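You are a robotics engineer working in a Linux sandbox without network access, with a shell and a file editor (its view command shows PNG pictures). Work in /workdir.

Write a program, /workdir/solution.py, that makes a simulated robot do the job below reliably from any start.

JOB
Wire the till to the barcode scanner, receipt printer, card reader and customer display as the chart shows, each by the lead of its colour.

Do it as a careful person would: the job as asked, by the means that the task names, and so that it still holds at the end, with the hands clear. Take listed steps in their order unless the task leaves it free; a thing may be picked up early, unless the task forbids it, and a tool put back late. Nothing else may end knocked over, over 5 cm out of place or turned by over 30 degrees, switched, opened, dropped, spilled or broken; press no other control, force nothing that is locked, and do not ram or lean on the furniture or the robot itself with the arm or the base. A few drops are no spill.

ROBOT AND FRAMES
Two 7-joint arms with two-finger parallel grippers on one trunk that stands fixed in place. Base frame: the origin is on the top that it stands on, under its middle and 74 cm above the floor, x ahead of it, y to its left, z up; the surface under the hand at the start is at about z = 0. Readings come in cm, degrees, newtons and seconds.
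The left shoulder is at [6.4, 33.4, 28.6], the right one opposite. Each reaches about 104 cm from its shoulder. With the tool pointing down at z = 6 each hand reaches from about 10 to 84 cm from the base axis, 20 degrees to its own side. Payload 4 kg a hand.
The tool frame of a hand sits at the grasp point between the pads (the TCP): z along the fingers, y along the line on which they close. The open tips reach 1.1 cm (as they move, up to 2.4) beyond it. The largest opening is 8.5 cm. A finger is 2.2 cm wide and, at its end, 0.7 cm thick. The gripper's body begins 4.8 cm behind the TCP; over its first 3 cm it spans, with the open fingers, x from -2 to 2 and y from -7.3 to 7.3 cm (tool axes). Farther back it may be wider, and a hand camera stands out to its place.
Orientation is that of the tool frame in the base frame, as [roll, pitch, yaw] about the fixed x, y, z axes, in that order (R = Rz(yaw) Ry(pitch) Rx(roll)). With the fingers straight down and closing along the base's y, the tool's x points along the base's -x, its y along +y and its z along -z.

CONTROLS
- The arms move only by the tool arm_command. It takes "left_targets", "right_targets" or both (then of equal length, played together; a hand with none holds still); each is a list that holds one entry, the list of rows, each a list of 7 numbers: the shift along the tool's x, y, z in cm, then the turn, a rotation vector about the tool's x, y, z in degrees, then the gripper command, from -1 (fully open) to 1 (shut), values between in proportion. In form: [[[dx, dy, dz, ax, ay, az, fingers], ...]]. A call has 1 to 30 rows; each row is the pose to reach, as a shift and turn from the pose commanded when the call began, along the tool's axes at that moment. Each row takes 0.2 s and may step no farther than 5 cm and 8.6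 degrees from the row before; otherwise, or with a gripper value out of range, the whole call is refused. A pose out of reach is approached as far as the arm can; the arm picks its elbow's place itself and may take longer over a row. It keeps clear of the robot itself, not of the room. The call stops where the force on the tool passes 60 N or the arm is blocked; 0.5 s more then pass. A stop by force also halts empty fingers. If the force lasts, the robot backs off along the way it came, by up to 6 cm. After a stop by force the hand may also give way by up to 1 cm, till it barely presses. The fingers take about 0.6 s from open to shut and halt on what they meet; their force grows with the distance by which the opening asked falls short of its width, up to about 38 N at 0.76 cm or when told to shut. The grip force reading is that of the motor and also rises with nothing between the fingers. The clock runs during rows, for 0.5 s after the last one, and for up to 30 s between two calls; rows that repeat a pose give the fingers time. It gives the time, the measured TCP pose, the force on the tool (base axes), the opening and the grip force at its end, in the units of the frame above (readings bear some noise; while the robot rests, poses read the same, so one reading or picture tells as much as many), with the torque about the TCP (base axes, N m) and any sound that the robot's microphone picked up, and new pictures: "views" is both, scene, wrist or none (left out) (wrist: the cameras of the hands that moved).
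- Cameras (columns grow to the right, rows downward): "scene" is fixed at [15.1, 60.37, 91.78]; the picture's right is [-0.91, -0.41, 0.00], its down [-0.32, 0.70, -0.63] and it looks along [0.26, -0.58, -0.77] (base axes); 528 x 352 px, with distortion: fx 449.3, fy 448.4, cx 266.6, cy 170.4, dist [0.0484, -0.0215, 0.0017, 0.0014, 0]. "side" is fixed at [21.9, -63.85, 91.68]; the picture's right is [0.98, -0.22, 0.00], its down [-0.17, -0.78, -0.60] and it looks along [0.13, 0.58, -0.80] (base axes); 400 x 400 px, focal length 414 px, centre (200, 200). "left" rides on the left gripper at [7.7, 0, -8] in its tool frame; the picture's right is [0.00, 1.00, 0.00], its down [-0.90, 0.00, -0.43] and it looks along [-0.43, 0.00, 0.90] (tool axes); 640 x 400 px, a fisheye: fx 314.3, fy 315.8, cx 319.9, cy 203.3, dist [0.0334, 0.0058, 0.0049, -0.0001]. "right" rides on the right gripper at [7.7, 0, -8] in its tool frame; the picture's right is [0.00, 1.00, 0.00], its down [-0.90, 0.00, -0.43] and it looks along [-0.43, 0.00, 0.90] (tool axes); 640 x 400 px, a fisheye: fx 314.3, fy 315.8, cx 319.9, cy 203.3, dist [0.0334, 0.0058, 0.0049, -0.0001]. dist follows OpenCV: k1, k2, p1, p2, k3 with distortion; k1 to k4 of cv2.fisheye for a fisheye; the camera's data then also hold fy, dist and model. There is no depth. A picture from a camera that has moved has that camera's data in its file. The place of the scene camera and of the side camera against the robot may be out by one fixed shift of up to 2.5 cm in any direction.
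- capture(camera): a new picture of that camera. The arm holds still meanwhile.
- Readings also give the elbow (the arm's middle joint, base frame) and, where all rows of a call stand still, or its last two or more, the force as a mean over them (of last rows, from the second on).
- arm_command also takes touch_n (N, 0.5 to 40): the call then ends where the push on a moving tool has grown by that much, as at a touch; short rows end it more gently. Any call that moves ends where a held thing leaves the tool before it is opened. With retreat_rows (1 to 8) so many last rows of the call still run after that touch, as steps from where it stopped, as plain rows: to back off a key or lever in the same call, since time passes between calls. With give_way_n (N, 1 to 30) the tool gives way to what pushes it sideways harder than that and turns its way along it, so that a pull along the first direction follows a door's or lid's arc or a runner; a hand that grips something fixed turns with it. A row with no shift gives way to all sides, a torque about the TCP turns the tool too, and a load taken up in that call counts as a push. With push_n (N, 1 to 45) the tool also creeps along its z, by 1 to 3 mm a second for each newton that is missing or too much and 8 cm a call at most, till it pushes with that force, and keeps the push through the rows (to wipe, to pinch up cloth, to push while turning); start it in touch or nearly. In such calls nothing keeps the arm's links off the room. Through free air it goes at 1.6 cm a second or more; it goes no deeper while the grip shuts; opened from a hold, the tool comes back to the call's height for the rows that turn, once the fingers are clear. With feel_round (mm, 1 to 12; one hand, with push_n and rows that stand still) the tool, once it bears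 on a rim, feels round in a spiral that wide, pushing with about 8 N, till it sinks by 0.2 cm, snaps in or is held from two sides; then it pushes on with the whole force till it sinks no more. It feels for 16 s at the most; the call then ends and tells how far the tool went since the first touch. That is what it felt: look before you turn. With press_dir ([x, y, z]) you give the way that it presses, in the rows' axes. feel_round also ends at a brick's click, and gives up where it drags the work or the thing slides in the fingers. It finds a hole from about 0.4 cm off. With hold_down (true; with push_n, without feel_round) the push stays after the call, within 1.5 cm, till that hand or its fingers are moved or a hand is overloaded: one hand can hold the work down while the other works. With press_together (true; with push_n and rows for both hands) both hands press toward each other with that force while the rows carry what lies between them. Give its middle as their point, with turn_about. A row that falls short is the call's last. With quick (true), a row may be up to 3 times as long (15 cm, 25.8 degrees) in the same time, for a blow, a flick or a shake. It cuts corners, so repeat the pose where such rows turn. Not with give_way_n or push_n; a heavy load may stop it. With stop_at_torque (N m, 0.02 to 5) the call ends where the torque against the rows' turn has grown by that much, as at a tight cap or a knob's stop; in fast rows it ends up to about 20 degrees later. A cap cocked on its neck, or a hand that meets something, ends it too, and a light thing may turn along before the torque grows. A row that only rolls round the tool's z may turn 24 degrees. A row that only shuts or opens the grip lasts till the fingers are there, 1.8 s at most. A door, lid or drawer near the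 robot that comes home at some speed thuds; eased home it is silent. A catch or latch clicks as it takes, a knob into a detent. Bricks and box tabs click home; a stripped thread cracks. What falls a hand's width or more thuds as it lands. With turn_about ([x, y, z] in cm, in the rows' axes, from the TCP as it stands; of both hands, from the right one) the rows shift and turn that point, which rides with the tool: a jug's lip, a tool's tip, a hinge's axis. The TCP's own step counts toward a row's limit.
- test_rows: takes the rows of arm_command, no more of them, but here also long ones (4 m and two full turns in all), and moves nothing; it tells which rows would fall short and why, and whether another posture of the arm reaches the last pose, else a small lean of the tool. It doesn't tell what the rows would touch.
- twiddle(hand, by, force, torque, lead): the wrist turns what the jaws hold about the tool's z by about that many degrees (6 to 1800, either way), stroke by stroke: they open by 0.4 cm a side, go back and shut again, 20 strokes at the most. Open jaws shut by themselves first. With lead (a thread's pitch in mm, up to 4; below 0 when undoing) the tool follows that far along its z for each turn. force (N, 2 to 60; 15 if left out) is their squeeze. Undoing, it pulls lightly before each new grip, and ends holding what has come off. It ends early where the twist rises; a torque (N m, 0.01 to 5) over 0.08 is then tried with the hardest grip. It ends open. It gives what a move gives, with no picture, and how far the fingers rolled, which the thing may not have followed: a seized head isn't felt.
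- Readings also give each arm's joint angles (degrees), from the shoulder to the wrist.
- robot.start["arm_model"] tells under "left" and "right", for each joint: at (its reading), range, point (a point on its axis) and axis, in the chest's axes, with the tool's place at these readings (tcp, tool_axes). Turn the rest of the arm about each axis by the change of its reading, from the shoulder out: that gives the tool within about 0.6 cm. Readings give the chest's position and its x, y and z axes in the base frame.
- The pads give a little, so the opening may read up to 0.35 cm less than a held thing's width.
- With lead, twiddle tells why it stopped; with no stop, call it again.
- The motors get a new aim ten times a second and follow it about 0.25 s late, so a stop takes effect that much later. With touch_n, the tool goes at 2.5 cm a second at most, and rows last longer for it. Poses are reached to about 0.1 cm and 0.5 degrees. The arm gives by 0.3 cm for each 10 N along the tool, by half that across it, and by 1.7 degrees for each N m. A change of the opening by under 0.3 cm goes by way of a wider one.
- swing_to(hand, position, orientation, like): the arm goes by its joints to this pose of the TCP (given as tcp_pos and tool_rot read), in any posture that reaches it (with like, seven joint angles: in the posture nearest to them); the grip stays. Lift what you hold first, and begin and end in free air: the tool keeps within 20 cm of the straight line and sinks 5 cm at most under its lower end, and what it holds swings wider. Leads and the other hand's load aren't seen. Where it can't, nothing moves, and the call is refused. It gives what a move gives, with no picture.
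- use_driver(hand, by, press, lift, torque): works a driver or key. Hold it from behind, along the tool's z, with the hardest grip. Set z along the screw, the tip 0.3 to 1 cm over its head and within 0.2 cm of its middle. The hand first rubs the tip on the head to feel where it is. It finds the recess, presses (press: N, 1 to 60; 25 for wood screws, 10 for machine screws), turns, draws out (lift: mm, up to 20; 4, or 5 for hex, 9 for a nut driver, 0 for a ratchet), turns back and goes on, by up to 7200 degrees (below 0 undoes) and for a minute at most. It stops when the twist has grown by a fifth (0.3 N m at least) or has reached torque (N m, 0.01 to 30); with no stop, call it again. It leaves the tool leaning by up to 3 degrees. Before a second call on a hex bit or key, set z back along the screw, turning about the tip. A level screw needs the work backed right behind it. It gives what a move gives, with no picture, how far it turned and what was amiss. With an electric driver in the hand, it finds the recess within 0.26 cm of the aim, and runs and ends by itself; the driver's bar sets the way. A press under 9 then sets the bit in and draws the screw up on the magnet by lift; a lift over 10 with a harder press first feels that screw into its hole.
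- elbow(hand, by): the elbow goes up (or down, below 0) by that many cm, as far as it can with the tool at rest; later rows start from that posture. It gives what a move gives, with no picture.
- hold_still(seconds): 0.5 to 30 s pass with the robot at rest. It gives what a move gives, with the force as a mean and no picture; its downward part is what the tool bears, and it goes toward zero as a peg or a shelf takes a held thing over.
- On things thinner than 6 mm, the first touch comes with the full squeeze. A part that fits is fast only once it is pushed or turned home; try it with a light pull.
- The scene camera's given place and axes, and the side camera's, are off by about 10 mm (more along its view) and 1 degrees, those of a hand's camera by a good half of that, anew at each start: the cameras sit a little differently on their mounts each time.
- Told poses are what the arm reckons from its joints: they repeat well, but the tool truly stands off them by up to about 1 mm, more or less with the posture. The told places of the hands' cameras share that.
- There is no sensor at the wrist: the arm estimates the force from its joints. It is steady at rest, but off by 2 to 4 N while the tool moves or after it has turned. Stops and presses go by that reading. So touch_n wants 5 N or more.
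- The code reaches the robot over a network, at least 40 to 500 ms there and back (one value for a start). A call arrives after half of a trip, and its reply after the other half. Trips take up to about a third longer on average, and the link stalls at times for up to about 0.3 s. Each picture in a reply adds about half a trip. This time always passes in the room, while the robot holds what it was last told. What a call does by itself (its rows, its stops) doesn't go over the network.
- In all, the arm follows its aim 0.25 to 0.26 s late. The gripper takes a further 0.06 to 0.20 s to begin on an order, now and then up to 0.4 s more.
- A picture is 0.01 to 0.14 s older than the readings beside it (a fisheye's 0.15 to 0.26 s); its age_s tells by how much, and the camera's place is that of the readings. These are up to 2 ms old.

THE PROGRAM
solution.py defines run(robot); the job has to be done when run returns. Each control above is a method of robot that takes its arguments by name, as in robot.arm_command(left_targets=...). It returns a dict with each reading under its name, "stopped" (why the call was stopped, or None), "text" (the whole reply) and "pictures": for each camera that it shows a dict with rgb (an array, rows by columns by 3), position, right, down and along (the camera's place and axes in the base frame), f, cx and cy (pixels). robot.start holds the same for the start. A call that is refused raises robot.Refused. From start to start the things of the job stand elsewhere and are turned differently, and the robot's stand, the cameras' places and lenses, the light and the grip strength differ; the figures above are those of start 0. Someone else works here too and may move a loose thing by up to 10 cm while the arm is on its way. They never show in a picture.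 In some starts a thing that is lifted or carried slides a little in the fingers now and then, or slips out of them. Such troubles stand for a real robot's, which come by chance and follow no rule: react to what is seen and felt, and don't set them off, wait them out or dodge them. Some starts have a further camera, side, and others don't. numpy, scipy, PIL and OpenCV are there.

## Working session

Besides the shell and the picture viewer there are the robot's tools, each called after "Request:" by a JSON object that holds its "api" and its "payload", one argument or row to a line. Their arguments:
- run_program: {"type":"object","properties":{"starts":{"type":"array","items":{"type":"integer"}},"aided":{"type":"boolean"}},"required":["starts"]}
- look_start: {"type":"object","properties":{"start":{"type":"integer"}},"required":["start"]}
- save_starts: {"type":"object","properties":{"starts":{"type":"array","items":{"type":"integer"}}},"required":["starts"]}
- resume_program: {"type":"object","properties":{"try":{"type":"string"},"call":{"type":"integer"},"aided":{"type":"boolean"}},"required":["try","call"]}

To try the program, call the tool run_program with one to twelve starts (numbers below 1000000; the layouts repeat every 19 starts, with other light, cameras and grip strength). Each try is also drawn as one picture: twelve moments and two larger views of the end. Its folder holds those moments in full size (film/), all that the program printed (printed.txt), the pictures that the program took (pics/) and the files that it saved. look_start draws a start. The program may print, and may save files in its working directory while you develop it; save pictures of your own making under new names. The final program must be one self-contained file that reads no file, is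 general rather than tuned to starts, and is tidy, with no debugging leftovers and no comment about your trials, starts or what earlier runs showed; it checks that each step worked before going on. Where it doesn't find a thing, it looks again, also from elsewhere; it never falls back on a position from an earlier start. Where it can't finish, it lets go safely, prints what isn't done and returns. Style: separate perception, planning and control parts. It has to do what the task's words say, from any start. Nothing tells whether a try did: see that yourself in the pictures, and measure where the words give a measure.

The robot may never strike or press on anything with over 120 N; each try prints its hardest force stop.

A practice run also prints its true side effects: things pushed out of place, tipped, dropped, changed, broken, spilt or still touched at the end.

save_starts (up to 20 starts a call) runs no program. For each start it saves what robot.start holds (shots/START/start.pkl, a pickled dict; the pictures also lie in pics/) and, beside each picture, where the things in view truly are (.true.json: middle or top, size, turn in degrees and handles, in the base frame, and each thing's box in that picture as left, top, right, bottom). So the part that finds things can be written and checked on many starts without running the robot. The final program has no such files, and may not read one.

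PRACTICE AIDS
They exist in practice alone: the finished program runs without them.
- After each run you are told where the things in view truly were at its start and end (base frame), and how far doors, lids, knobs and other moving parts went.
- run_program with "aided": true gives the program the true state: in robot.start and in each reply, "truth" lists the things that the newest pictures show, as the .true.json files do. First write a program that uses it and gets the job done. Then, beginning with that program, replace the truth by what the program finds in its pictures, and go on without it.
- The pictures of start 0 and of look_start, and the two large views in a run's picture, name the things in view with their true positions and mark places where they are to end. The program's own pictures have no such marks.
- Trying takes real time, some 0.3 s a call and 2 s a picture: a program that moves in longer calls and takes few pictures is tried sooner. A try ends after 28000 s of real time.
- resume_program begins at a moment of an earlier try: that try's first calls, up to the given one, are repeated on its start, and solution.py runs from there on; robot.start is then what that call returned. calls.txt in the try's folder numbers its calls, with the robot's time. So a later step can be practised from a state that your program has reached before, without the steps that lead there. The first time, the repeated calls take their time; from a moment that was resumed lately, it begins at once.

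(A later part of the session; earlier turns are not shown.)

```bash
cd /workdir; cat src/a_head* src/b_view* src/c_sockets*
```

```text
"""Wire a till to its four devices with the coloured leads that lie in front of them.

Lengths are in cm, angles in degrees, forces in N. A heading is a direction on the desk,
counted from the base's x toward its y.
"""
from collections import Counter
from dataclasses import dataclass, field, replace
from functools import cache, cached_property, reduce
from itertools import combinations, permutations, product

import cv2
import numpy as np
from scipy import ndimage
from scipy.optimize import least_squares
from scipy.spatial.transform import Rotation
from scipy.special import ndtr

HANDS = ("left", "right")
TILL, DEVICE = "till", "device"     # the two ends of a lead
UP = np.array([0.0, 0.0, 1.0])


# ======================================================================================
# Geometry and the parts' dimensions
# ======================================================================================

@dataclass(frozen=True)
class Shape:
    """A type of plug and its hole. The plug's origin is the middle of its body, x toward the tip."""
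    length: float
    width: float
    height: float
    tip: float
    hole: tuple
    round: bool = False


FLAT = Shape(2.6, 1.7, 1.1, 1.0, (1.33, 0.58))
BLOCK = Shape(2.6, 1.6, 1.4, 1.4, (1.32, 0.92))
BARREL = Shape(2.6, 1.2, 1.2, 1.1, (0.68, 0.68), round=True)
SHAPES = {"red": FLAT, "yellow": FLAT, "blue": BLOCK, "green": BARREL}
COLOURS = tuple(SHAPES)
BOOT = (1.1, 0.42, 0.26)        # strain relief: length, radius at the body and at the cable
CABLE_RADIUS = 0.2
SOCKET_HEIGHT = 2.8
PLATE = (3.22, 2.49)
STRIPE = (3.4, 0.62, -1.78)     # a device's colour stripe: width, height, middle under the hole
FRONT_HEIGHT, DEPTH = 6.1, 14.0
# What stands round a socket: its width, and the setback and height of its tall part.
TILL_OUTLINE = (7.8, 6.5, 19.5)
DEVICE_OUTLINES = {"red": (8.5, 3.0, 13.2), "yellow": (12.5, 2.5, 9.5),
                   "blue": (9.5, 1.5, 8.1), "green": (10.5, 3.0, 14.6)}
PAD_HALF = 1.1


def wrap(angle):
    return (np.asarray(angle, float) + 180.0) % 360.0 - 180.0


def ahead(heading):
    return np.array([np.cos(np.radians(heading)), np.sin(np.radians(heading)), 0.0])


def leftward(heading):
    return ahead(heading + 90.0)


def turn(rotvec):
    return Rotation.from_rotvec(rotvec, degrees=True).as_matrix()


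def grid(*axes):
    return np.stack(np.meshgrid(*axes, indexing="ij"), -1).reshape(-1, len(axes))


@dataclass(frozen=True)
class Pose:
    """A frame: its origin p and its axes as the columns of R."""
    p: np.ndarray
    R: np.ndarray

    def __matmul__(self, other):
        return Pose(self.p + self.R @ other.p, self.R @ other.R)

    def inverse(self):
        return Pose(-self.R.T @ self.p, self.R.T)

    def carry(self, points):
        return np.asarray(points) @ self.R.T + self.p

    def local(self, points):
        return (np.asarray(points) - self.p) @ self.R

    def shifted(self, by):
        return Pose(self.p + by, self.R)

    def nudged(self, step):
        """Moved by a shift and a rotation vector, both in the frame's own axes."""
        return self @ Pose(np.asarray(step[:3], float), turn(step[3:]))

    def step_to(self, other):
        d = self.inverse() @ other
        return np.r_[d.p, Rotation.from_matrix(d.R).as_rotvec(degrees=True)]

    @property
    def heading(self):
        return float(np.degrees(np.arctan2(self.R[1, 0], self.R[0, 0])))


def level_pose(p, heading):
    return Pose(np.asarray(p, float), turn([0.0, 0.0, heading]))


def tool_pose(p, heading, lean=0.0):
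    """Fingers down (leant forward by lean), with the camera behind them looking along heading."""
    return Pose(np.asarray(p, float), turn([0.0, 0.0, heading]) @ turn([0.0, 180.0 - lean, 0.0]))


def tool_heading(pose):
    return float(wrap(pose.heading + 180.0))


def finger_reach(opening):
    """How far the finger tips stand beyond the TCP; they swing on links."""
    link = 5.715
    return 2.35 - link + np.sqrt(link ** 2 - (opening / 2 - 0.6) ** 2)


# ======================================================================================
# Perception: pictures
# ======================================================================================

def remap(image, uv):
    """The image's values at any array of pixel places; zero outside."""
    flat = np.asarray(uv, np.float32).reshape(-1, 2)
    rows = -(-len(flat) // 4096)
    padded = np.zeros((rows * 4096, 2), np.float32)
    padded[:len(flat)] = flat
    out = cv2.remap(image, padded.reshape(rows, 4096, 2), None, cv2.INTER_LINEAR)
    return out.reshape(-1, *image.shape[2:])[:len(flat)].reshape(*uv.shape[:-1], *image.shape[2:])


def blur(image, sigma):
    return cv2.GaussianBlur(np.asarray(image, np.float32), (0, 0), sigma)


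class Lens:
    """A hand camera's fisheye."""

    def __init__(self, picture):
        self.f = np.array([picture["f"], picture.get("fy", picture["f"])], float)
        self.c = np.array([picture["cx"], picture["cy"]], float)
        self.k = np.r_[np.asarray(picture.get("dist", np.zeros(4)), float)[3::-1], 1.0]

    def project(self, points):
        r = np.hypot(points[..., 0], points[..., 1]) + 1e-9
        angle = np.arctan2(r, points[..., 2])
        return points[..., :2] * (angle * np.polyval(self.k, angle ** 2) / r)[..., None] * self.f + self.c

    def rays(self, uv):
        xy = (np.asarray(uv, float) - self.c) / self.f
        r = np.linalg.norm(xy, axis=-1) + 1e-9
        angle = r
        for _ in range(6):
            angle = r / np.polyval(self.k, angle ** 2)
        return np.concatenate([xy * (np.sin(angle) / r)[..., None], np.cos(angle)[..., None]], -1)


def told_camera(picture):
    axes = np.column_stack([picture["right"], picture["down"], picture["along"]])
    return Pose(np.asarray(picture["position"], float), Rotation.from_matrix(axes).as_matrix())


def log_chroma(rgb):
    logs = np.log(blur(rgb, 0.7) + 8.0)
    return logs[..., [0, 2]] - logs[..., 1:2]


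def desk_chroma(pictures):
    """The chroma of the brown desk, against which all colours are judged."""
    c = np.concatenate([log_chroma(p["rgb"])[::3, ::3].reshape(-1, 2) for p in pictures])
    brown = c[(c[:, 0] > 0.05) & (c[:, 1] < -0.08) & (c[:, 0] - c[:, 1] > 0.22) & (c[:, 1] > -0.65)]
    middle = np.median(brown, axis=0)
    return np.median(brown[np.linalg.norm(brown - middle, axis=1) < 0.12], axis=0)


def colourfulness(chroma):
    """For each lead colour: about 1 on that colour, 0 on the desk, on greys and on other colours."""
    u, v = chroma[..., 0], chroma[..., 1]
    raw = {"red": (u - 0.08 - 0.6 * np.maximum(-v, 0.0) - np.maximum(v - 0.35, 0.0)) / 0.45,
           "yellow": (-v - 0.06 - np.maximum(np.abs(u) - 0.15, 0.0)) / 0.45,
           "green": (-u - 0.12 - 1.1 * np.maximum(v + 0.05, 0.0)) / 0.55,
           "blue": np.minimum((v - 0.6 * u - 0.6) / 0.4, (-u - 0.1) / 0.2)}
    return {name: np.clip(value, 0.0, 1.5).astype(np.float32) for name, value in raw.items()}


@dataclass
class Camera:
    """What is known of one hand's camera: its told and its true place in the tool frame."""
    lens: Lens
    told: Pose
    true: Pose
    desk: np.ndarray


class View:
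    """A hand camera's picture, with the camera's true place in the base frame."""

    def __init__(self, picture, camera, opening):
        self.rgb = np.asarray(picture["rgb"], np.float32)
        self.camera, self.opening = camera, opening
        self.tool = told_camera(picture) @ camera.told.inverse()
        self.pose = self.tool @ camera.true

    def project(self, points):
        return self.camera.lens.project(self.pose.local(points))

    def rays(self, uv):
        return self.camera.lens.rays(uv) @ self.pose.R.T

    def sample(self, image, points):
        return remap(image, self.project(points))

    def distance(self, point):
        return float(np.linalg.norm(point - self.pose.p))

    def sees(self, points):
        return self.sample(self.free, points) > 0.99

    @cached_property
    def chroma(self):
        return log_chroma(self.rgb) - self.camera.desk.astype(np.float32)

    @cached_property
    def colour(self):
        return colourfulness(self.chroma)

    @cached_property
    def any_colour(self):
        return np.max(list(self.colour.values()), axis=0)

    @cached_property
    def near_colour(self):
        """Each colour's map widened over its blurred fringe."""
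        return {name: cv2.dilate(image, np.ones((3, 3))) for name, image in self.colour.items()}

    @cached_property
    def depth_inside(self):
        """For each colour, how many pixels deep inside a patch of that colour each pixel lies."""
        return {name: cv2.distanceTransform((image * self.free > 0.4).astype(np.uint8), cv2.DIST_L2, 5)
                for name, image in self.colour.items()}

    @cached_property
    def things(self):
        """Over 0.5 where the picture shows anything but the desk: lead colours and greys."""
        desk = self.camera.desk.astype(np.float32)
        return np.maximum(self.any_colour, 0.75 * (self.chroma @ -desk) / (desk @ desk))

    @cached_property
    def light(self):
        return np.log(self.rgb.mean(axis=2) + 8.0)

    @cached_property
    def free(self):
        """1 where the picture shows the room, 0 where it shows the hand's own fingers."""
        mask = np.zeros(self.rgb.shape[:2], np.uint8)
        mask[2:-2, 2:-2] = 1
        half, tip = self.opening / 2, finger_reach(self.opening)
        boxes = [((-1.1, 1.1), (half, half + 0.8), (tip - 3.8, tip)),
                 ((-0.8, 0.8), (half + 0.7, half + 1.5), (tip - 3.8, tip - 0.2)),
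                 ((-1.4, 1.4), (half + 0.15, half + 3.5), (tip - 5.2, tip - 3.3)),
                 ((-2.0, 2.0), (min(half, 1.0) + 0.3, 7.3), (-8.0, tip - 5.6))]
        for (xs, ys, zs), side in product(boxes, (-1, 1)):
            corners = grid(np.linspace(*xs, 3), side * np.linspace(*ys, 5), np.linspace(*zs, 3))
            uv = self.camera.lens.project(self.camera.true.local(corners))
            cv2.fillConvexPoly(mask, cv2.convexHull(np.round(uv * 16).astype(np.int32)), 0, shift=4)
        return mask.astype(np.float32)


def find_edges(image, uv, normals, reach):
    """Along each normal, the offset of the strongest fall of the image, and its steepness."""
    steps = np.arange(-reach, reach + 0.01, 0.5)
    profile = remap(image, uv[:, None] + steps[None, :, None] * normals[:, None])
    fall = -ndimage.gaussian_filter1d(profile, 1.5, axis=1, order=1, mode="nearest") * 2.0
    best = np.argmax((fall * (1.0 - 0.4 * np.abs(steps) / reach))[:, 1:-1], axis=1) + 1
    a, b, c = (fall[np.arange(len(uv)), best + k] for k in (-1, 0, 1))
    between = np.clip(0.5 * (a - c) / np.minimum(a - 2 * b + c, -1e-9), -1.0, 1.0)
    return steps[best] + 0.5 * between, b


# ======================================================================================
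# Perception: where the hand cameras sit, from the edges of the open fingers
# ======================================================================================

# Edges of the open finger on the tool's +y side: from, to, and the way from light to dark.
FINGER_EDGES = (((-1.1, 4.335, -2.0), (-1.1, 4.335, 0.8), (0, 1, 0)),
                ((-0.6, 4.285, 1.08), (0.6, 4.28, 1.08), (0, 1, 0)),
                ((1.1, 4.31, 0.87), (1.1, 4.42, 0.87), (0, 0, -1)),
                ((1.1, 4.49, -2.3), (1.1, 4.49, 0.6), (0, -1, 0)),
                ((1.1, 5.02, -2.3), (1.1, 5.02, -1.1), (0, 1, 0)))


def finger_edge_points():
    """Points on both fingers' edges, with the edges' directions and their dark sides."""
    parts = []
    for (a, b, dark), side in product(FINGER_EDGES, (-1, 1)):
        a, b, dark = (np.array(v, float) * (1, side, 1) for v in (a, b, dark))
        count = max(6, int(8 * np.linalg.norm(b - a)))
        parts.append(np.stack(np.broadcast_arrays(np.linspace(a, b, count), b - a, dark)))
    return np.concatenate(parts, axis=1)


def calibrate_camera(shots):
    """The Camera from (picture, tool pose) pairs taken with the fingers wide open; None if unsure."""
    pictures = [picture for picture, _ in shots]
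    lens = Lens(pictures[0])
    mounts = [tool.inverse() @ told_camera(picture) for picture, tool in shots]
    told = Pose(np.mean([m.p for m in mounts], axis=0),
                Rotation.from_matrix([m.R for m in mounts]).mean().as_matrix())
    light = np.mean([np.log(p["rgb"].mean(axis=2) + 8.0) for p in pictures], axis=0).astype(np.float32)
    points, along, dark = finger_edge_points()

    def image_edges(step):
        mount = told.nudged(step)
        uv, uv_along, uv_dark = (lens.project(mount.local(points + 0.01 * d)) for d in (0.0, along, dark))
        normals = (uv_along - uv)[:, ::-1] * (1, -1)
        normals *= np.sign(np.sum(normals * (uv_dark - uv), axis=1))[:, None]
        return uv, normals / np.linalg.norm(normals, axis=1)[:, None]

    step = np.zeros(6)
    for span, pitch, sigma in ((2.2, 0.2, 2.5), (0.3, 0.06, 1.3)):
        shifts = step[:3] + grid(*[np.arange(-span, span + 0.01, pitch)] * 3)
        uv = lens.project(told.local(points[::2])[None] - shifts[:, None])
        normals = image_edges(step)[1][::2] * sigma
        soft = blur(light, sigma)
        fall = remap(soft, uv - normals) - remap(soft, uv + normals)
        step[:3] = shifts[np.argmax(np.tanh(fall / 0.2).mean(axis=1))]
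    spread = np.array([1.0, 1.0, 1.0, 0.25, 0.25, 0.25])
    for reach in (5.0, 3.0, 2.0):
        uv, normals = image_edges(step)
        offsets, steepness = find_edges(light, uv, normals, reach)
        found, weight = uv + offsets[:, None] * normals, np.clip(steepness / 0.06, 0.0, 1.0)

        def misses(s):
            return np.sum((lens.project(told.nudged(s).local(points)) - found) * normals, axis=1)

        step = least_squares(lambda s: np.r_[misses(s) * weight, 0.4 * s / spread], step,
                             loss="soft_l1", f_scale=0.4).x
    if np.mean((np.abs(misses(step)) < 0.8) & (weight > 0.5)) < 0.6:
        return None
    return Camera(lens, told, told.nudged(step), desk_chroma(pictures))


# ======================================================================================
# Perception: sockets and their labels
# ======================================================================================

@dataclass(eq=False)
class Socket:
    """A socket: the middle of its hole, and the heading along which a plug goes in."""
    p: np.ndarray
    heading: float
    shape: Shape
    stripe: str = None          # the colour under a device's socket; the till's have none
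    error: float = np.inf       # how unsure the place is
    views: list = field(default_factory=list, repr=False)

    def face(self, u, v):
        """Points of the front, u to the right of the hole and v above it."""
        return self.p - np.asarray(u)[..., None] * leftward(self.heading) + np.asarray(v)[..., None] * UP


def face_hits(view, rays, p, heading):
    """Where rays meet the upright plane through p: to the right of p and above it."""
    normal = ahead(heading)
    hits = view.pose.p - p + rays * ((p - view.pose.p) @ normal / np.maximum(rays @ normal, 1e-3))[:, None]
    return -hits @ leftward(heading), hits[:, 2]


def face_pattern(shape, u, v, soft):
    """How much of each point is plate, hole and stripe, with the edges softened as in a picture."""
    def box(width, height, middle=0.0):
        return ((ndtr((u + width / 2) / soft[0]) - ndtr((u - width / 2) / soft[0]))
                * (ndtr((v - middle + height / 2) / soft[1]) - ndtr((v - middle - height / 2) / soft[1])))

    if shape.round:
        r = np.hypot(u, v) + 1e-6
        hole = ndtr((shape.hole[0] / 2 - r) / (np.hypot(soft[0] * u, soft[1] * v) / r + 1e-6))
    else:
        hole = box(*shape.hole)
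    return box(*PLATE), hole, box(*STRIPE)


class FacePatch:
    """The pixels of one view round a socket, to be explained by the socket's pattern."""

    def __init__(self, view, socket, us, vs, usable):
        uv = view.project(socket.face(*grid(np.linspace(*us, 5), np.linspace(*vs, 5)).T))
        size = np.array(view.rgb.shape[1::-1])
        low, high = np.clip(uv.min(0), 0, size).astype(int), np.clip(uv.max(0) + 1, 0, size).astype(int)
        pixels = grid(np.arange(low[0], high[0]), np.arange(low[1], high[1]))
        rays = view.rays(pixels)
        u, v = face_hits(view, rays, socket.p, socket.heading)
        inside = (u > us[0]) & (u < us[1]) & (v > vs[0]) & (v < vs[1])
        keep = inside & (usable[pixels[:, 1], pixels[:, 0]] > 0.99)
        self.view, self.rays, self.u, self.v = view, rays[keep], u[keep], v[keep]
        self.rgb = view.rgb[pixels[keep, 1], pixels[keep, 0]].astype(float)
        self.share = keep.sum() / max(inside.sum(), 1)
        per_cm = view.project(socket.face([0.1, 0.0], [0.0, 0.1])) - view.project(socket.p)
        self.soft = 0.1 / np.linalg.norm(per_cm, axis=1)
        self.weight = np.ones(len(self.rays))

    def explain(self, p, heading, shape):
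        """The best colours of body, plate, hole and stripe, and what they leave unexplained."""
        plate, hole, stripe = face_pattern(shape, *face_hits(self.view, self.rays, p, heading), self.soft)
        body, plate = 1.0 - plate - stripe, plate - hole
        basis = np.column_stack([body, plate, hole, stripe, body * self.u, body * self.v,
                                 plate * self.u, plate * self.v, plate * self.u ** 2 / 3])
        weighted = basis * self.weight[:, None]
        colours = np.linalg.solve(weighted.T @ basis + 1e-3 * np.eye(basis.shape[1]), weighted.T @ self.rgb)
        return colours[:4], self.rgb - basis @ colours

    def misfit(self, p, heading, shape):
        return self.explain(p, heading, shape)[1].mean(axis=1) * np.sqrt(self.weight)

    def reweigh(self, p, heading, shape):
        size = np.linalg.norm(self.explain(p, heading, shape)[1], axis=1)
        self.weight = 1.0 / (1.0 + (size / (3.5 * np.median(size) + 1.0)) ** 2)

    def contrast(self, p, heading, shape):
        """How much darker than the plate the hole is: as a ratio, and against the unexplained rest."""
        colours, rest = self.explain(p, heading, shape)
        plate, hole = colours[1].mean(), colours[2].mean()
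        near = (np.abs(self.u) < 1.9) & (np.abs(self.v) < 1.4)
        noise = np.sqrt(np.average(rest.mean(axis=1) ** 2, weights=self.weight * near + 1e-9))
        return hole / max(plate, 1.0), (plate - hole) / max(noise, 1.0)


def fit_face(patches, socket, spread, rounds=2):
    """The socket moved to fit the patches; spread says how far it may be off (x, y, z, heading)."""
    def placed(step):
        return socket.p + step[:3], socket.heading + step[3], socket.shape

    def misfit(step):
        return np.concatenate([patch.misfit(*placed(step)) / 12.0 for patch in patches] + [step / spread])

    step = np.zeros(4)
    for _ in range(rounds):
        for patch in patches:
            patch.reweigh(*placed(step))
        step = least_squares(misfit, step, x_scale=[0.1, 0.1, 0.1, 3.0], method="lm", max_nfev=40,
                             ftol=1e-3, xtol=1e-3).x
    return replace(socket, p=placed(step)[0], heading=float(placed(step)[1]))


def stripe_colour(view, colours):
    logs = np.log(np.maximum(colours[3], 0.0) + 8.0)
    strength = colourfulness(logs[[0, 2]] - logs[1] - view.camera.desk)
    name = max(strength, key=strength.get)
    distinct = np.linalg.norm(colours[3] / colours[3].sum() - colours[0] / colours[0].sum()) > 0.08
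    return name if strength[name] > 0.2 and distinct else None


def measure_socket(view, guess):
    """The socket near a guess, with its type and stripe; None if the view shows none there."""
    socket = guess
    for attempt in range(2):
        patch = FacePatch(view, socket, (-2.1, 2.1), (-2.4, 1.42), view.free)
        if patch.share < 0.7 or len(patch.rays) < 120:
            return None
        shape = min((FLAT, BLOCK, BARREL), key=lambda s: np.abs(patch.misfit(socket.p, socket.heading, s)).sum())
        socket = replace(socket, p=np.r_[socket.p[:2], SOCKET_HEIGHT], shape=shape)
        socket = fit_face([patch], socket, np.array([2.0, 2.0, 0.03, 30.0]))
        ratio, clarity = patch.contrast(socket.p, socket.heading, shape)
        if ratio > 0.72 or clarity < (4.5, 6.5)[attempt] or np.linalg.norm(socket.p - guess.p) > 1.2:
            return None
    colours = patch.explain(socket.p, socket.heading, shape)[0]
    stripe = stripe_colour(view, colours)
    if stripe is None and colours[0].mean() > 0.75 * colours[1].mean():
        return None
    error = 0.3 * np.hypot(*patch.soft) / patch.share ** 2 * (1.0 + 10.0 / clarity)
    return replace(socket, stripe=stripe, error=error, views=[view])


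def socket_guesses(view, count=24):
    """Dark spots on grey that look most like a socket when taken to be at the sockets' height."""
    pitch, span = 0.12, np.arange(-45.0, 45.0, 0.12)
    plane = np.dstack([*np.meshgrid(view.pose.p[0] + span, view.pose.p[1] + span, indexing="ij"),
                       np.full((len(span),) * 2, SOCKET_HEIGHT)])
    uv = view.project(plane)
    light = remap(view.light, uv)
    spot = blur(light, 0.6 / pitch) - blur(light, 0.2 / pitch)
    peaks = (spot == ndimage.maximum_filter(spot, 11)) & (spot > 0.05) & (remap(view.free, uv) > 0.99)
    spots = plane[peaks]
    grey = np.linalg.norm(view.sample(blur(view.chroma, 3.0), spots) + view.camera.desk, axis=1) < 0.3
    spots = spots[grey & (np.linalg.norm(spots - view.pose.p, axis=1) < 55.0)]
    if not len(spots):
        return []
    u, v = grid(np.arange(-2.0, 2.01, 0.25), np.arange(-2.25, 1.41, 0.2)).T
    bearing = np.degrees(np.arctan2(*(spots - view.pose.p)[:, 1::-1].T))
    best = [(-1.0, None)] * len(spots)
    for skew in np.arange(-63.0, 64.0, 9.0):
        headings = np.radians(bearing + skew)
        right = np.column_stack([np.sin(headings), -np.cos(headings), np.zeros(len(spots))])
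        rgb = view.sample(view.rgb, spots[:, None] + u[:, None] * right[:, None] + v[:, None] * UP)
        for shape in (FLAT, BLOCK, BARREL):
            plate, hole, stripe = face_pattern(shape, u, v, (0.13, 0.2))
            basis = np.column_stack([1.0 - plate - stripe, plate - hole, hole, stripe, u, v])
            colours = np.linalg.pinv(basis) @ rgb
            rest = (rgb - basis @ colours).mean(axis=2).std(axis=1)
            score = (colours[:, 1] - colours[:, 2]).mean(axis=1) / (rest + 2.0)
            best = [(s, Socket(p, b + skew, shape)) if s > old[0] else old
                    for s, p, b, old in zip(score, spots, bearing, best)]
    return [guess for score, guess in sorted(best, key=lambda b: -b[0])[:count] if score > 2.5]


def find_sockets(view):
    found = []
    for guess in socket_guesses(view):
        if all(np.linalg.norm(guess.p - s.p) > 3.5 for s in found):
            socket = measure_socket(view, guess)
            if socket is not None and socket.error < 0.3:
                found.append(socket)
    return found


def measure_between_fingers(view, socket, held):
    """The socket's place from what shows of it above a held plug; None if its hole isn't there."""
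    usable = view.free * (view.any_colour < 0.5)
    for part in plug_parts(held.shape):
        outline = cv2.convexHull(np.round(view.project(held.pose.carry(part * 1.04))).astype(np.int32))
        cv2.fillConvexPoly(usable, outline, 0.0)
    usable = cv2.erode(usable, np.ones((3, 3)))
    patch = FacePatch(view, socket, (-1.3, 1.3), (-0.9, 1.15), usable)
    if len(patch.rays) < 150:
        return None
    starts = (replace(socket, p=socket.p + x * ahead(socket.heading) + y * leftward(socket.heading))
              for x, y in grid(*[np.arange(-0.45, 0.46, 0.15)] * 2))
    start = min(starts, key=lambda s: np.sum(patch.misfit(s.p, s.heading, s.shape) ** 2))
    fitted = fit_face([patch], start, np.array([0.5, 0.5, 0.001, 0.01]))
    ratio, clarity = patch.contrast(fitted.p, fitted.heading, fitted.shape)
    return fitted if ratio < 0.75 and clarity > 4.0 else None


def label_of(socket):
    """The word over a socket as an upright little picture, light on dark, from the best view of it."""
    u, v = np.meshgrid(np.arange(-2.8, 2.81, 0.06), np.arange(2.8, 1.34, -0.06))
    points = socket.face(u, v)

    def worth(view):
        per_cm = view.project(socket.face([0.1, 0.0], [2.0, 2.1])) - view.project(socket.face(0.0, 2.0))
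        return abs(np.linalg.det(per_cm)) * view.sees(points).mean() ** 4

    view = max(socket.views, key=worth)
    word, seen = view.sample(view.light, points), view.sees(points)
    if not seen.any():
        return np.zeros(u.shape, np.float32)
    word = np.where(seen, word - np.median(word[seen]), 0.0)
    return ink(word * np.sign(np.sum(word[6:-6] ** 3)))


def ink(word):
    """A word's picture with the shading taken out, fit for comparing."""
    return blur(word, 1.2) - blur(word, 6.0)


def likeness(a, b):
    """How alike two words' pictures are, from -1 to 1, allowing for a small shift."""
    return float(cv2.matchTemplate(a, b[3:-3, 5:-5], cv2.TM_CCOEFF_NORMED).max())
```

```bash
cd /workdir; cat src/d_plugs* src/e_bench*
```

```text
# ======================================================================================
# Perception: plugs
# ======================================================================================

@dataclass(eq=False)
class Plug:
    """A plug: the pose of its body's middle, x toward the tip and z through a broad side."""
    colour: str
    pose: Pose
    score: float = 0.0          # how well its outline fits the pictures, up to 1
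    view: View = None           # the first of those pictures
    twin: Pose = None           # the lead's other plug, if it lies so close that their outlines merge

    @property
    def shape(self):
        return SHAPES[self.colour]


def prism(xs, widths, heights, is_round):
    """The corners of a box or a cone between two stations of the x axis."""
    angles = np.linspace(0.0, 2 * np.pi, 12, endpoint=False)
    section = np.column_stack([np.cos(angles), np.sin(angles)]) * 1.02 if is_round else grid([-1, 1], [-1, 1])
    return np.concatenate([np.column_stack([np.full(len(section), x), section * (w / 2, h / 2)])
                           for x, w, h in zip(xs, widths, heights)])


@cache
def plug_parts(shape):
    """The corners of the body, the boot and the metal tip."""
    half, boot = shape.length / 2, (2 * BOOT[1], 2 * CABLE_RADIUS)
    body = prism((-half, half), [shape.width] * 2, [shape.height] * 2, shape.round)
    if not shape.round:
        body = np.concatenate([body - 0.09 * np.sign(body) * (1 - axis) for axis in np.eye(3)])
    return (body,
            prism((-half, -half - BOOT[0] - 0.5), boot, boot, True),
            prism((half, half + shape.tip), *[[size - 0.12] * 2 for size in shape.hole], shape.round))


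def outside(points, corners):
    """How far 2-D points lie outside the convex hull of the corners; negative inside."""
    hull = corners[cv2.convexHull(corners.astype(np.float32), returnPoints=False)[:, 0]]
    normals = (np.roll(hull, -1, axis=0) - hull)[:, ::-1] * (1, -1)
    normals /= np.linalg.norm(normals, axis=1)[:, None] + 1e-12
    return (points @ normals.T - np.sum(hull * normals, axis=1)).max(axis=1)


def thin_parts(view, colour, radius):
    """1 where a colour's patch is too narrow to hold a disc of that radius in pixels."""
    core = view.depth_inside[colour] > radius
    from_core = cv2.distanceTransform((~core).astype(np.uint8), cv2.DIST_L2, 5)
    return np.clip((from_core - radius - 1.5) / 1.5, 0.0, 1.0)


class PlugPatch:
    """The pixels of one view round a plug, to be explained by the plug's outline."""

    def __init__(self, view, plug, margin=0.7):
        self.view, self.shape = view, plug.shape
        self.distance = view.distance(plug.pose.p)
        axis = (plug.pose.p - view.pose.p) / self.distance
        across = np.cross(axis, view.pose.R[:, 1])
        across /= np.linalg.norm(across)
        self.axes = np.column_stack([across, np.cross(axis, across), axis])
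        self.pixel = self.distance / view.camera.lens.f[0]
        stride = max(1, round(0.06 / self.pixel))
        span = np.arange(-4.5, 4.5, stride * self.pixel) / self.pixel
        pixels = np.round(view.project(plug.pose.p)) + np.round(grid(span, span))
        points = self.flatten(view.rays(pixels))
        half = self.shape.length / 2
        zone = prism((-half - BOOT[0] + margin - 0.1, half + self.shape.tip - margin),
                     [self.shape.width] * 2, [self.shape.height] * 2, self.shape.round)
        near = outside(points, self.flatten(plug.pose.carry(zone) - view.pose.p)) < margin
        pixels, points = pixels[near], points[near]
        others = np.max([remap(view.colour[c], pixels) for c in COLOURS if c != plug.colour], axis=0)
        keep = (remap(view.free, pixels) > 0.99) & (others < 0.4)
        self.share = keep.mean()
        if plug.twin is not None:
            for part in plug_parts(self.shape):
                keep &= outside(points, self.flatten(plug.twin.carry(part) - view.pose.p)) > 0.2
        self.pixels, self.points = pixels[keep], points[keep]
        self.seen = np.minimum(remap(view.colour[plug.colour], pixels), 1.0)[keep]
        self.cable = remap(thin_parts(view, plug.colour, 0.45 / self.pixel), pixels)[keep]

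    def flatten(self, rays):
        d = rays @ self.axes
        return d[:, :2] / d[:, 2:] * self.distance

    def cover(self, pose, grow=0.0):
        """How much of each pixel the body, the boot and the tip fill."""
        body, boot, tip = (outside(self.points, self.flatten(pose.carry(part) - self.view.pose.p)) / self.pixel
                           for part in plug_parts(self.shape))
        body, boot, tip = ndtr((grow - body) / 1.2), ndtr((grow - boot) / 1.2), ndtr((-grow - tip) / 1.2)
        if pose.local(self.view.pose.p)[0] > self.shape.length / 2:
            return body * (1.0 - tip), boot * (1.0 - body), tip
        return body, boot * (1.0 - body), tip * (1.0 - body)

    def misfit(self, pose, grow):
        body, boot, _ = self.cover(pose, grow)
        excess = body + boot - self.seen
        return np.where(excess < 0.0, excess * (1.0 - 0.85 * self.cable), excess)

    def score(self, pose, grow):
        """The worst of: the body is filled, the boot is filled, the rest is empty, the tip is grey."""
        body, boot, tip = self.cover(pose, grow)
        rest, filled = np.clip(1.0 - body - boot, 0.0, 1.0), np.minimum(self.seen / 0.6, 1.0)
        grey = np.linalg.norm(remap(self.view.chroma, self.pixels), axis=1) > 0.12

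        def mean(values, weights):
            return (np.sum(values * weights ** 3) + 1.5) / (np.sum(weights ** 3) + 2.0)

        counts = 1.0 - 0.4 * self.cable
        return float(min(mean(filled, body), 0.15 + mean(filled, boot), mean(1.0 - filled, rest * counts),
                         0.4 + mean(grey * (1.0 - filled), tip * counts)))


def fit_plug(views, plug, spread, rounds=2):
    """The plug moved to fit the views; spread is how far it may be off along and about its own axes."""
    spread = np.asarray(spread, float)
    loose, start = spread > 0, plug.pose

    def placed(x):
        step = np.zeros(6)
        step[loose] = x[1:] * spread[loose]
        return start.nudged(step)

    x = np.zeros(1 + loose.sum())
    for _ in range(rounds):
        patches = [p for p in (PlugPatch(v, replace(plug, pose=placed(x))) for v in views) if p.share > 0.3]
        if not patches:
            return replace(plug, score=0.0)
        weights = [1.0 / (1.0 + (ndimage.uniform_filter1d(np.abs(p.misfit(placed(x), x[0])), 5) / 0.7) ** 4)
                   for p in patches]

        def misfit(x):
            return np.concatenate([p.misfit(placed(x), x[0]) * w for p, w in zip(patches, weights)]
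                                  + [1.0 * x[1:], 2.0 * x[:1]])

        x = least_squares(misfit, x, method="lm", max_nfev=25 * len(x), ftol=1e-4, xtol=1e-4).x
    score = np.average([p.score(placed(x), x[0]) for p in patches], weights=[p.share ** 4 for p in patches])
    return replace(plug, pose=placed(x), score=float(score), view=views[0])


ON_DESK = (1.0, 1.0, 0.0, 0.0, 0.0, 20.0)
SURE, DOUBTFUL = 0.62, 0.4      # scores of a plug's outline


def overlapping(a, b):
    """Whether two plugs' bodies can't both be where they are thought to be."""
    x, y, _ = np.abs(a.pose.local(b.pose.carry(grid([-0.9, 0.0, 0.9], [0.0], [0.0])))).T
    return bool(np.any((x < a.shape.length / 2) & (y < 0.72 * a.shape.width)))


def plug_guesses(view, colour):
    """Level poses on the desk for the patches of this colour that are too thick to be cable."""
    shape = SHAPES[colour]
    depth = blur(view.depth_inside[colour], 1.5)
    rows, columns = np.nonzero((depth == cv2.dilate(depth, np.ones((9, 9)))) & (depth > 1.8))
    rays = view.rays(np.column_stack([columns, rows]))
    reach = (shape.height / 2 - view.pose.p[2]) / np.minimum(rays[:, 2], -1e-3)
    radius = depth[rows, columns] * reach / view.camera.lens.f[0]
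    side = shape.width / 2 + 0.55
    probes = np.array([(x, y * shape.width, 1.0) for x in (-0.9, 0.0, 0.9) for y in (-0.3, 0.0, 0.3)]
                      + [(x, 0.0, 1.5) for x in (-1.8, -2.2, -2.6)] + [(2.1, 0.0, -3.0)]
                      + [(x, y, -0.7) for x in (-1.0, 0.0, 1.0) for y in (-side, side)]
                      + [(-2.3, y, -1.5) for y in (-0.7, 0.7)])
    x, y, heading = grid(*[np.arange(-1.5, 1.6, 0.25)] * 2, np.radians(np.arange(0.0, 360.0, 8.0))).T[..., None]
    offsets = np.stack(np.broadcast_arrays(x + probes[:, 0] * np.cos(heading) - probes[:, 1] * np.sin(heading),
                                           y + probes[:, 0] * np.sin(heading) + probes[:, 1] * np.cos(heading),
                                           0.0), -1)
    soft, guesses = blur(np.minimum(view.colour[colour], 1.0) * view.free, 1.0), []
    for i in np.argsort(-radius):
        spot = view.pose.p + reach[i] * rays[i]
        if 0.36 < radius[i] < 1.8 and reach[i] < 60.0 and all(np.linalg.norm(spot - g.pose.p) > 1.2 for g in guesses):
            merit = view.sample(soft, spot + offsets) @ probes[:, 2]
            least = max(6.5, merit.max() - 3.0)
            for _ in range(4):
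                best = np.argmax(merit)
                if merit[best] > least:
                    pose = level_pose(spot + (x[best, 0], y[best, 0], 0.0), np.degrees(heading[best, 0]))
                    guesses.append(Plug(colour, pose))
                    alike = (np.hypot(x - x[best], y - y[best]) < 1.05) & (np.cos(heading - heading[best]) > 0.0)
                    merit[alike[:, 0]] = 0.0
    return guesses


def find_plugs(view, colour):
    """Plugs of one colour that may lie on the desk, the likeliest first."""
    guesses = plug_guesses(view, colour)
    fits = [fit_plug([view], guess, ON_DESK) for guess in guesses]
    for a, b in combinations(guesses, 2):
        if np.linalg.norm(a.pose.p - b.pose.p) < 3.4 and not overlapping(a, b):
            a = fit_plug([view], replace(a, twin=b.pose), ON_DESK)
            b = fit_plug([view], replace(b, twin=a.pose), ON_DESK)
            if min(a.score, b.score) > SURE + 0.1 and not overlapping(a, b):
                fits += [replace(a, twin=b.pose), b]
    return sorted(fits, key=lambda plug: -plug.score)


def crossings(view, plug):
    """The stations along a plug at which a lead of another colour lies on it."""
    shape = plug.shape
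    xs = np.arange(-shape.length / 2, shape.length / 2 + shape.tip, 0.1)
    top = plug.pose.carry(grid(xs, np.array([-0.3, 0.0, 0.3]) * shape.width, [shape.height / 2]))
    others = np.max([view.sample(view.colour[c], top) for c in COLOURS if c != plug.colour], axis=0)
    return xs[others.reshape(len(xs), -1).max(axis=1) > 0.6]


def slip_of(view, held):
    """How far a held plug's tip has sunk and how far the plug has pitched; None if it isn't seen.

    Three steps in the plug's width tell: the front of its body, the rear, and the end of its boot.
    """
    shape, pose = held.shape, view.tool @ held.pose
    half, top = shape.length / 2 + 0.04, shape.height / 2 - 0.04
    marks = np.array([(half, 0.0, top), (-half, 0.0, -0.3 if shape.round else -top), (-half - BOOT[0], 0.0, 0.0)])
    level = np.percentile(view.sample(view.colour[held.colour], pose.carry(np.linspace(marks[0], marks[2], 20))), 70)
    if level < 0.3:
        return None
    image = np.clip(1.25 * view.colour[held.colour] / level - 0.15, 0.0, 1.0)
    scale = view.camera.lens.f[0] / view.distance(pose.p)
    strips = (0.2 if shape.round else 0.45, shape.width / 2 - 0.05, 0.55)
    offsets = [0.0]
    for uv, strip, sign, reach in zip(view.project(pose.carry(marks)), strips, (1, -1, -1), (16.0, 7.0, 6.0)):
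        profile = cv2.blur(image, (2 * round(strip * scale) + 1, 1))
        offset, _ = find_edges(sign * blur(profile, 0.8), uv[None] + (0.0, offsets[-1]), np.array([[0.0, 1.0]]), reach)
        offsets.append(offsets[-1] + offset[0])

    def misses(slip):
        moved = pose.nudged([slip[0], 0.0, -slip[1], 0.0, -slip[2], 0.0])
        rows = view.project(moved.carry(marks))[:, 1] - view.project(pose.carry(marks))[:, 1]
        return np.r_[(rows - offsets[1:]) / (0.6, 1.2, 0.8), slip / (0.08, 0.3, 12.0)]

    _, sunk, pitch = least_squares(misses, np.zeros(3)).x
    return sunk - (half + shape.tip) * np.sin(np.radians(pitch)), pitch


def trace_cable(view, plug, length=20.0, step=0.5):
    """Level frames along the cable from the plug's boot on, x pointing back toward the plug."""
    point = plug.pose.carry((-plug.shape.length / 2 - BOOT[0], 0.0, 0.0)) * (1, 1, 0)
    heading, frames = plug.pose.heading, []
    evidence = np.maximum(np.minimum(view.colour[plug.colour], 1.0), 0.4 * np.minimum(view.any_colour, 1.0))
    bends, reaches = np.arange(-30.0, 31.0, 3.0), np.arange(0.3, 1.6, 0.2)
    for _ in range(int(length / step)):
        ways = np.array([ahead(heading + bend) for bend in bends])
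        merit = view.sample(evidence, point + 0.3 * UP - reaches[:, None, None] * ways).mean(axis=0)
        best = np.argmax(ndimage.gaussian_filter1d(merit, 1.5) - 0.1 * (bends / 30.0) ** 2)
        if merit[best] < 0.35:
            break
        heading, point = heading + bends[best], point - step * ways[best]
        frames.append(level_pose(point, heading))
    return frames

# ======================================================================================
# Perception: what is known of the desk
# ======================================================================================

def seated_pose(socket, short=0.0):
    """The pose of a plug that is home in the socket, or short of it by so much."""
    return level_pose(socket.p - (socket.shape.length / 2 + short) * ahead(socket.heading), socket.heading)


def combined(old, new):
    """Two measurements of one socket as one."""
    best, other = sorted((old, new), key=lambda s: s.error)
    share = best.error ** 2 / (best.error ** 2 + other.error ** 2)
    return replace(best, p=best.p + share * (other.p - best.p), views=old.views + new.views,
                   heading=best.heading + share * float(wrap(other.heading - best.heading)))


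class Bench:
    """The sockets and plugs seen so far, and which socket each end of each lead belongs in."""

    def __init__(self):
        self.sockets = []       # all that were seen, before they are told apart
        self.ports = {}         # (colour, TILL or DEVICE) -> Socket
        self.filled = set()     # the ports that hold their plug
        self.plugs = []         # the loose plugs

    def note_sockets(self, view):
        for socket in find_sockets(view):
            twins = [s for s in self.sockets if np.linalg.norm(s.p - socket.p) < 2.5]
            self.sockets = [s for s in self.sockets if s not in twins] + [reduce(combined, twins, socket)]

    def till_sockets(self):
        """The plain sockets that stand side by side on one front, with that front's heading."""
        plain = [s for s in self.sockets if s.stripe is None]

        def row_of(socket):
            places = seated_pose(socket).local([s.p for s in plain]) - (socket.shape.length / 2, 0.0, 0.0)
            return [s for s, (x, y, _) in zip(plain, places) if abs(x) < 0.8 + 0.06 * abs(y) and abs(y) < 21.0]

        row = max(map(row_of, plain), key=len, default=[])
        if len(row) < len(COLOURS):
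            return row
        row = sorted(row, key=lambda s: s.error)[:len(COLOURS)]
        points = np.array([s.p for s in row])
        normal = np.linalg.svd(points[:, :2] - points[:, :2].mean(axis=0))[2][1]
        normal *= np.sign(normal @ ahead(row[0].heading)[:2])
        return [replace(s, heading=float(np.degrees(np.arctan2(normal[1], normal[0])))) for s in row]

    def device_socket(self, colour):
        matching = (s for s in self.sockets if s.stripe == colour and s.shape == SHAPES[colour])
        return min(matching, key=lambda s: s.error, default=None)

    def work_out_wiring(self):
        """Pairs each device with the till's socket that bears the same word. False if unsure."""
        till, devices = self.till_sockets(), [self.device_socket(colour) for colour in COLOURS]
        if len(till) < len(COLOURS) or None in devices:
            return False
        words = {s: label_of(s) for s in till + devices}
        ranking = sorted(((sum(likeness(words[t], words[d]) for t, d in zip(order, devices)), order)
                          for order in permutations(till)
                          if all(t.shape == d.shape for t, d in zip(order, devices))), key=lambda r: -r[0])
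        if len(ranking) < 2 or ranking[0][0] - ranking[1][0] < 0.3:
            return False
        for colour, socket, device in zip(COLOURS, ranking[0][1], devices):
            self.ports[colour, TILL], self.ports[colour, DEVICE] = socket, device
        self.plugs = [plug for plug in self.plugs if self.before_row(plug.pose.p)]
        return True

    def open_ports(self, colour=None):
        return [port for port in self.ports if port not in self.filled and colour in (None, port[0])]

    def before_row(self, point):
        """Whether a point lies on the robot's side of the appliances' backs, and in none of them."""
        if not self.ports:
            return True
        till = self.ports[COLOURS[0], TILL]
        return (point - till.p) @ ahead(till.heading) < 10.0 and self.clearance(point[None]) > 0.0

    def clearance(self, points):
        """The least distance of the points from the till and the devices."""
        least = np.inf
        for (colour, end), socket in self.ports.items():
            width, setback, height = TILL_OUTLINE if end == TILL else DEVICE_OUTLINES[colour]
            local = np.abs(level_pose(socket.p * (1, 1, 0), socket.heading).local(points) - (DEPTH, 0.0, 0.0))
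            for box in ((DEPTH, width / 2, FRONT_HEIGHT), (DEPTH - setback, width / 2, height)):
                beyond = local - box
                least = min(least, np.where(beyond.max(axis=-1) > 0, np.linalg.norm(np.maximum(beyond, 0), axis=-1),
                                            beyond.max(axis=-1)).min())
        return least

    def note_plugs(self, view):
        """Takes in the loose plugs that the view shows, and forgets those that it should have shown."""
        for colour in COLOURS:
            seated = [seated_pose(self.ports[port]).p for port in self.filled if port[0] == colour]
            kept = []
            found = sorted(find_plugs(view, colour), key=lambda plug: -plug.score)
            hidden = [plug for plug in self.plugs if plug.colour == colour and not shows(view, plug)]
            for plug in found + hidden:
                if (self.before_row(plug.pose.p) and not any(in_line(view, plug.pose.p, p) for p in seated)
                        and all(np.linalg.norm(plug.pose.p - other.pose.p) > 1.2 for other in kept)):
                    kept.append(plug)
            limit = 2 - len(seated) if self.ports else None
            self.plugs = [plug for plug in self.plugs if plug.colour != colour] + kept[:limit]

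    def forget(self, plug):
        self.plugs = [other for other in self.plugs if other is not plug]


def shows(view, plug):
    """Whether the view has the plug's place in plain sight."""
    return view.distance(plug.pose.p) < 36.0 and view.sees(plug.pose.carry(np.concatenate(plug_parts(plug.shape)))).all()


def in_line(view, a, b):
    """Whether a lies about on the camera's line of sight to b."""
    ray = (b - view.pose.p) / view.distance(b)
    return np.linalg.norm(np.cross(a - view.pose.p, ray)) < 1.6
```

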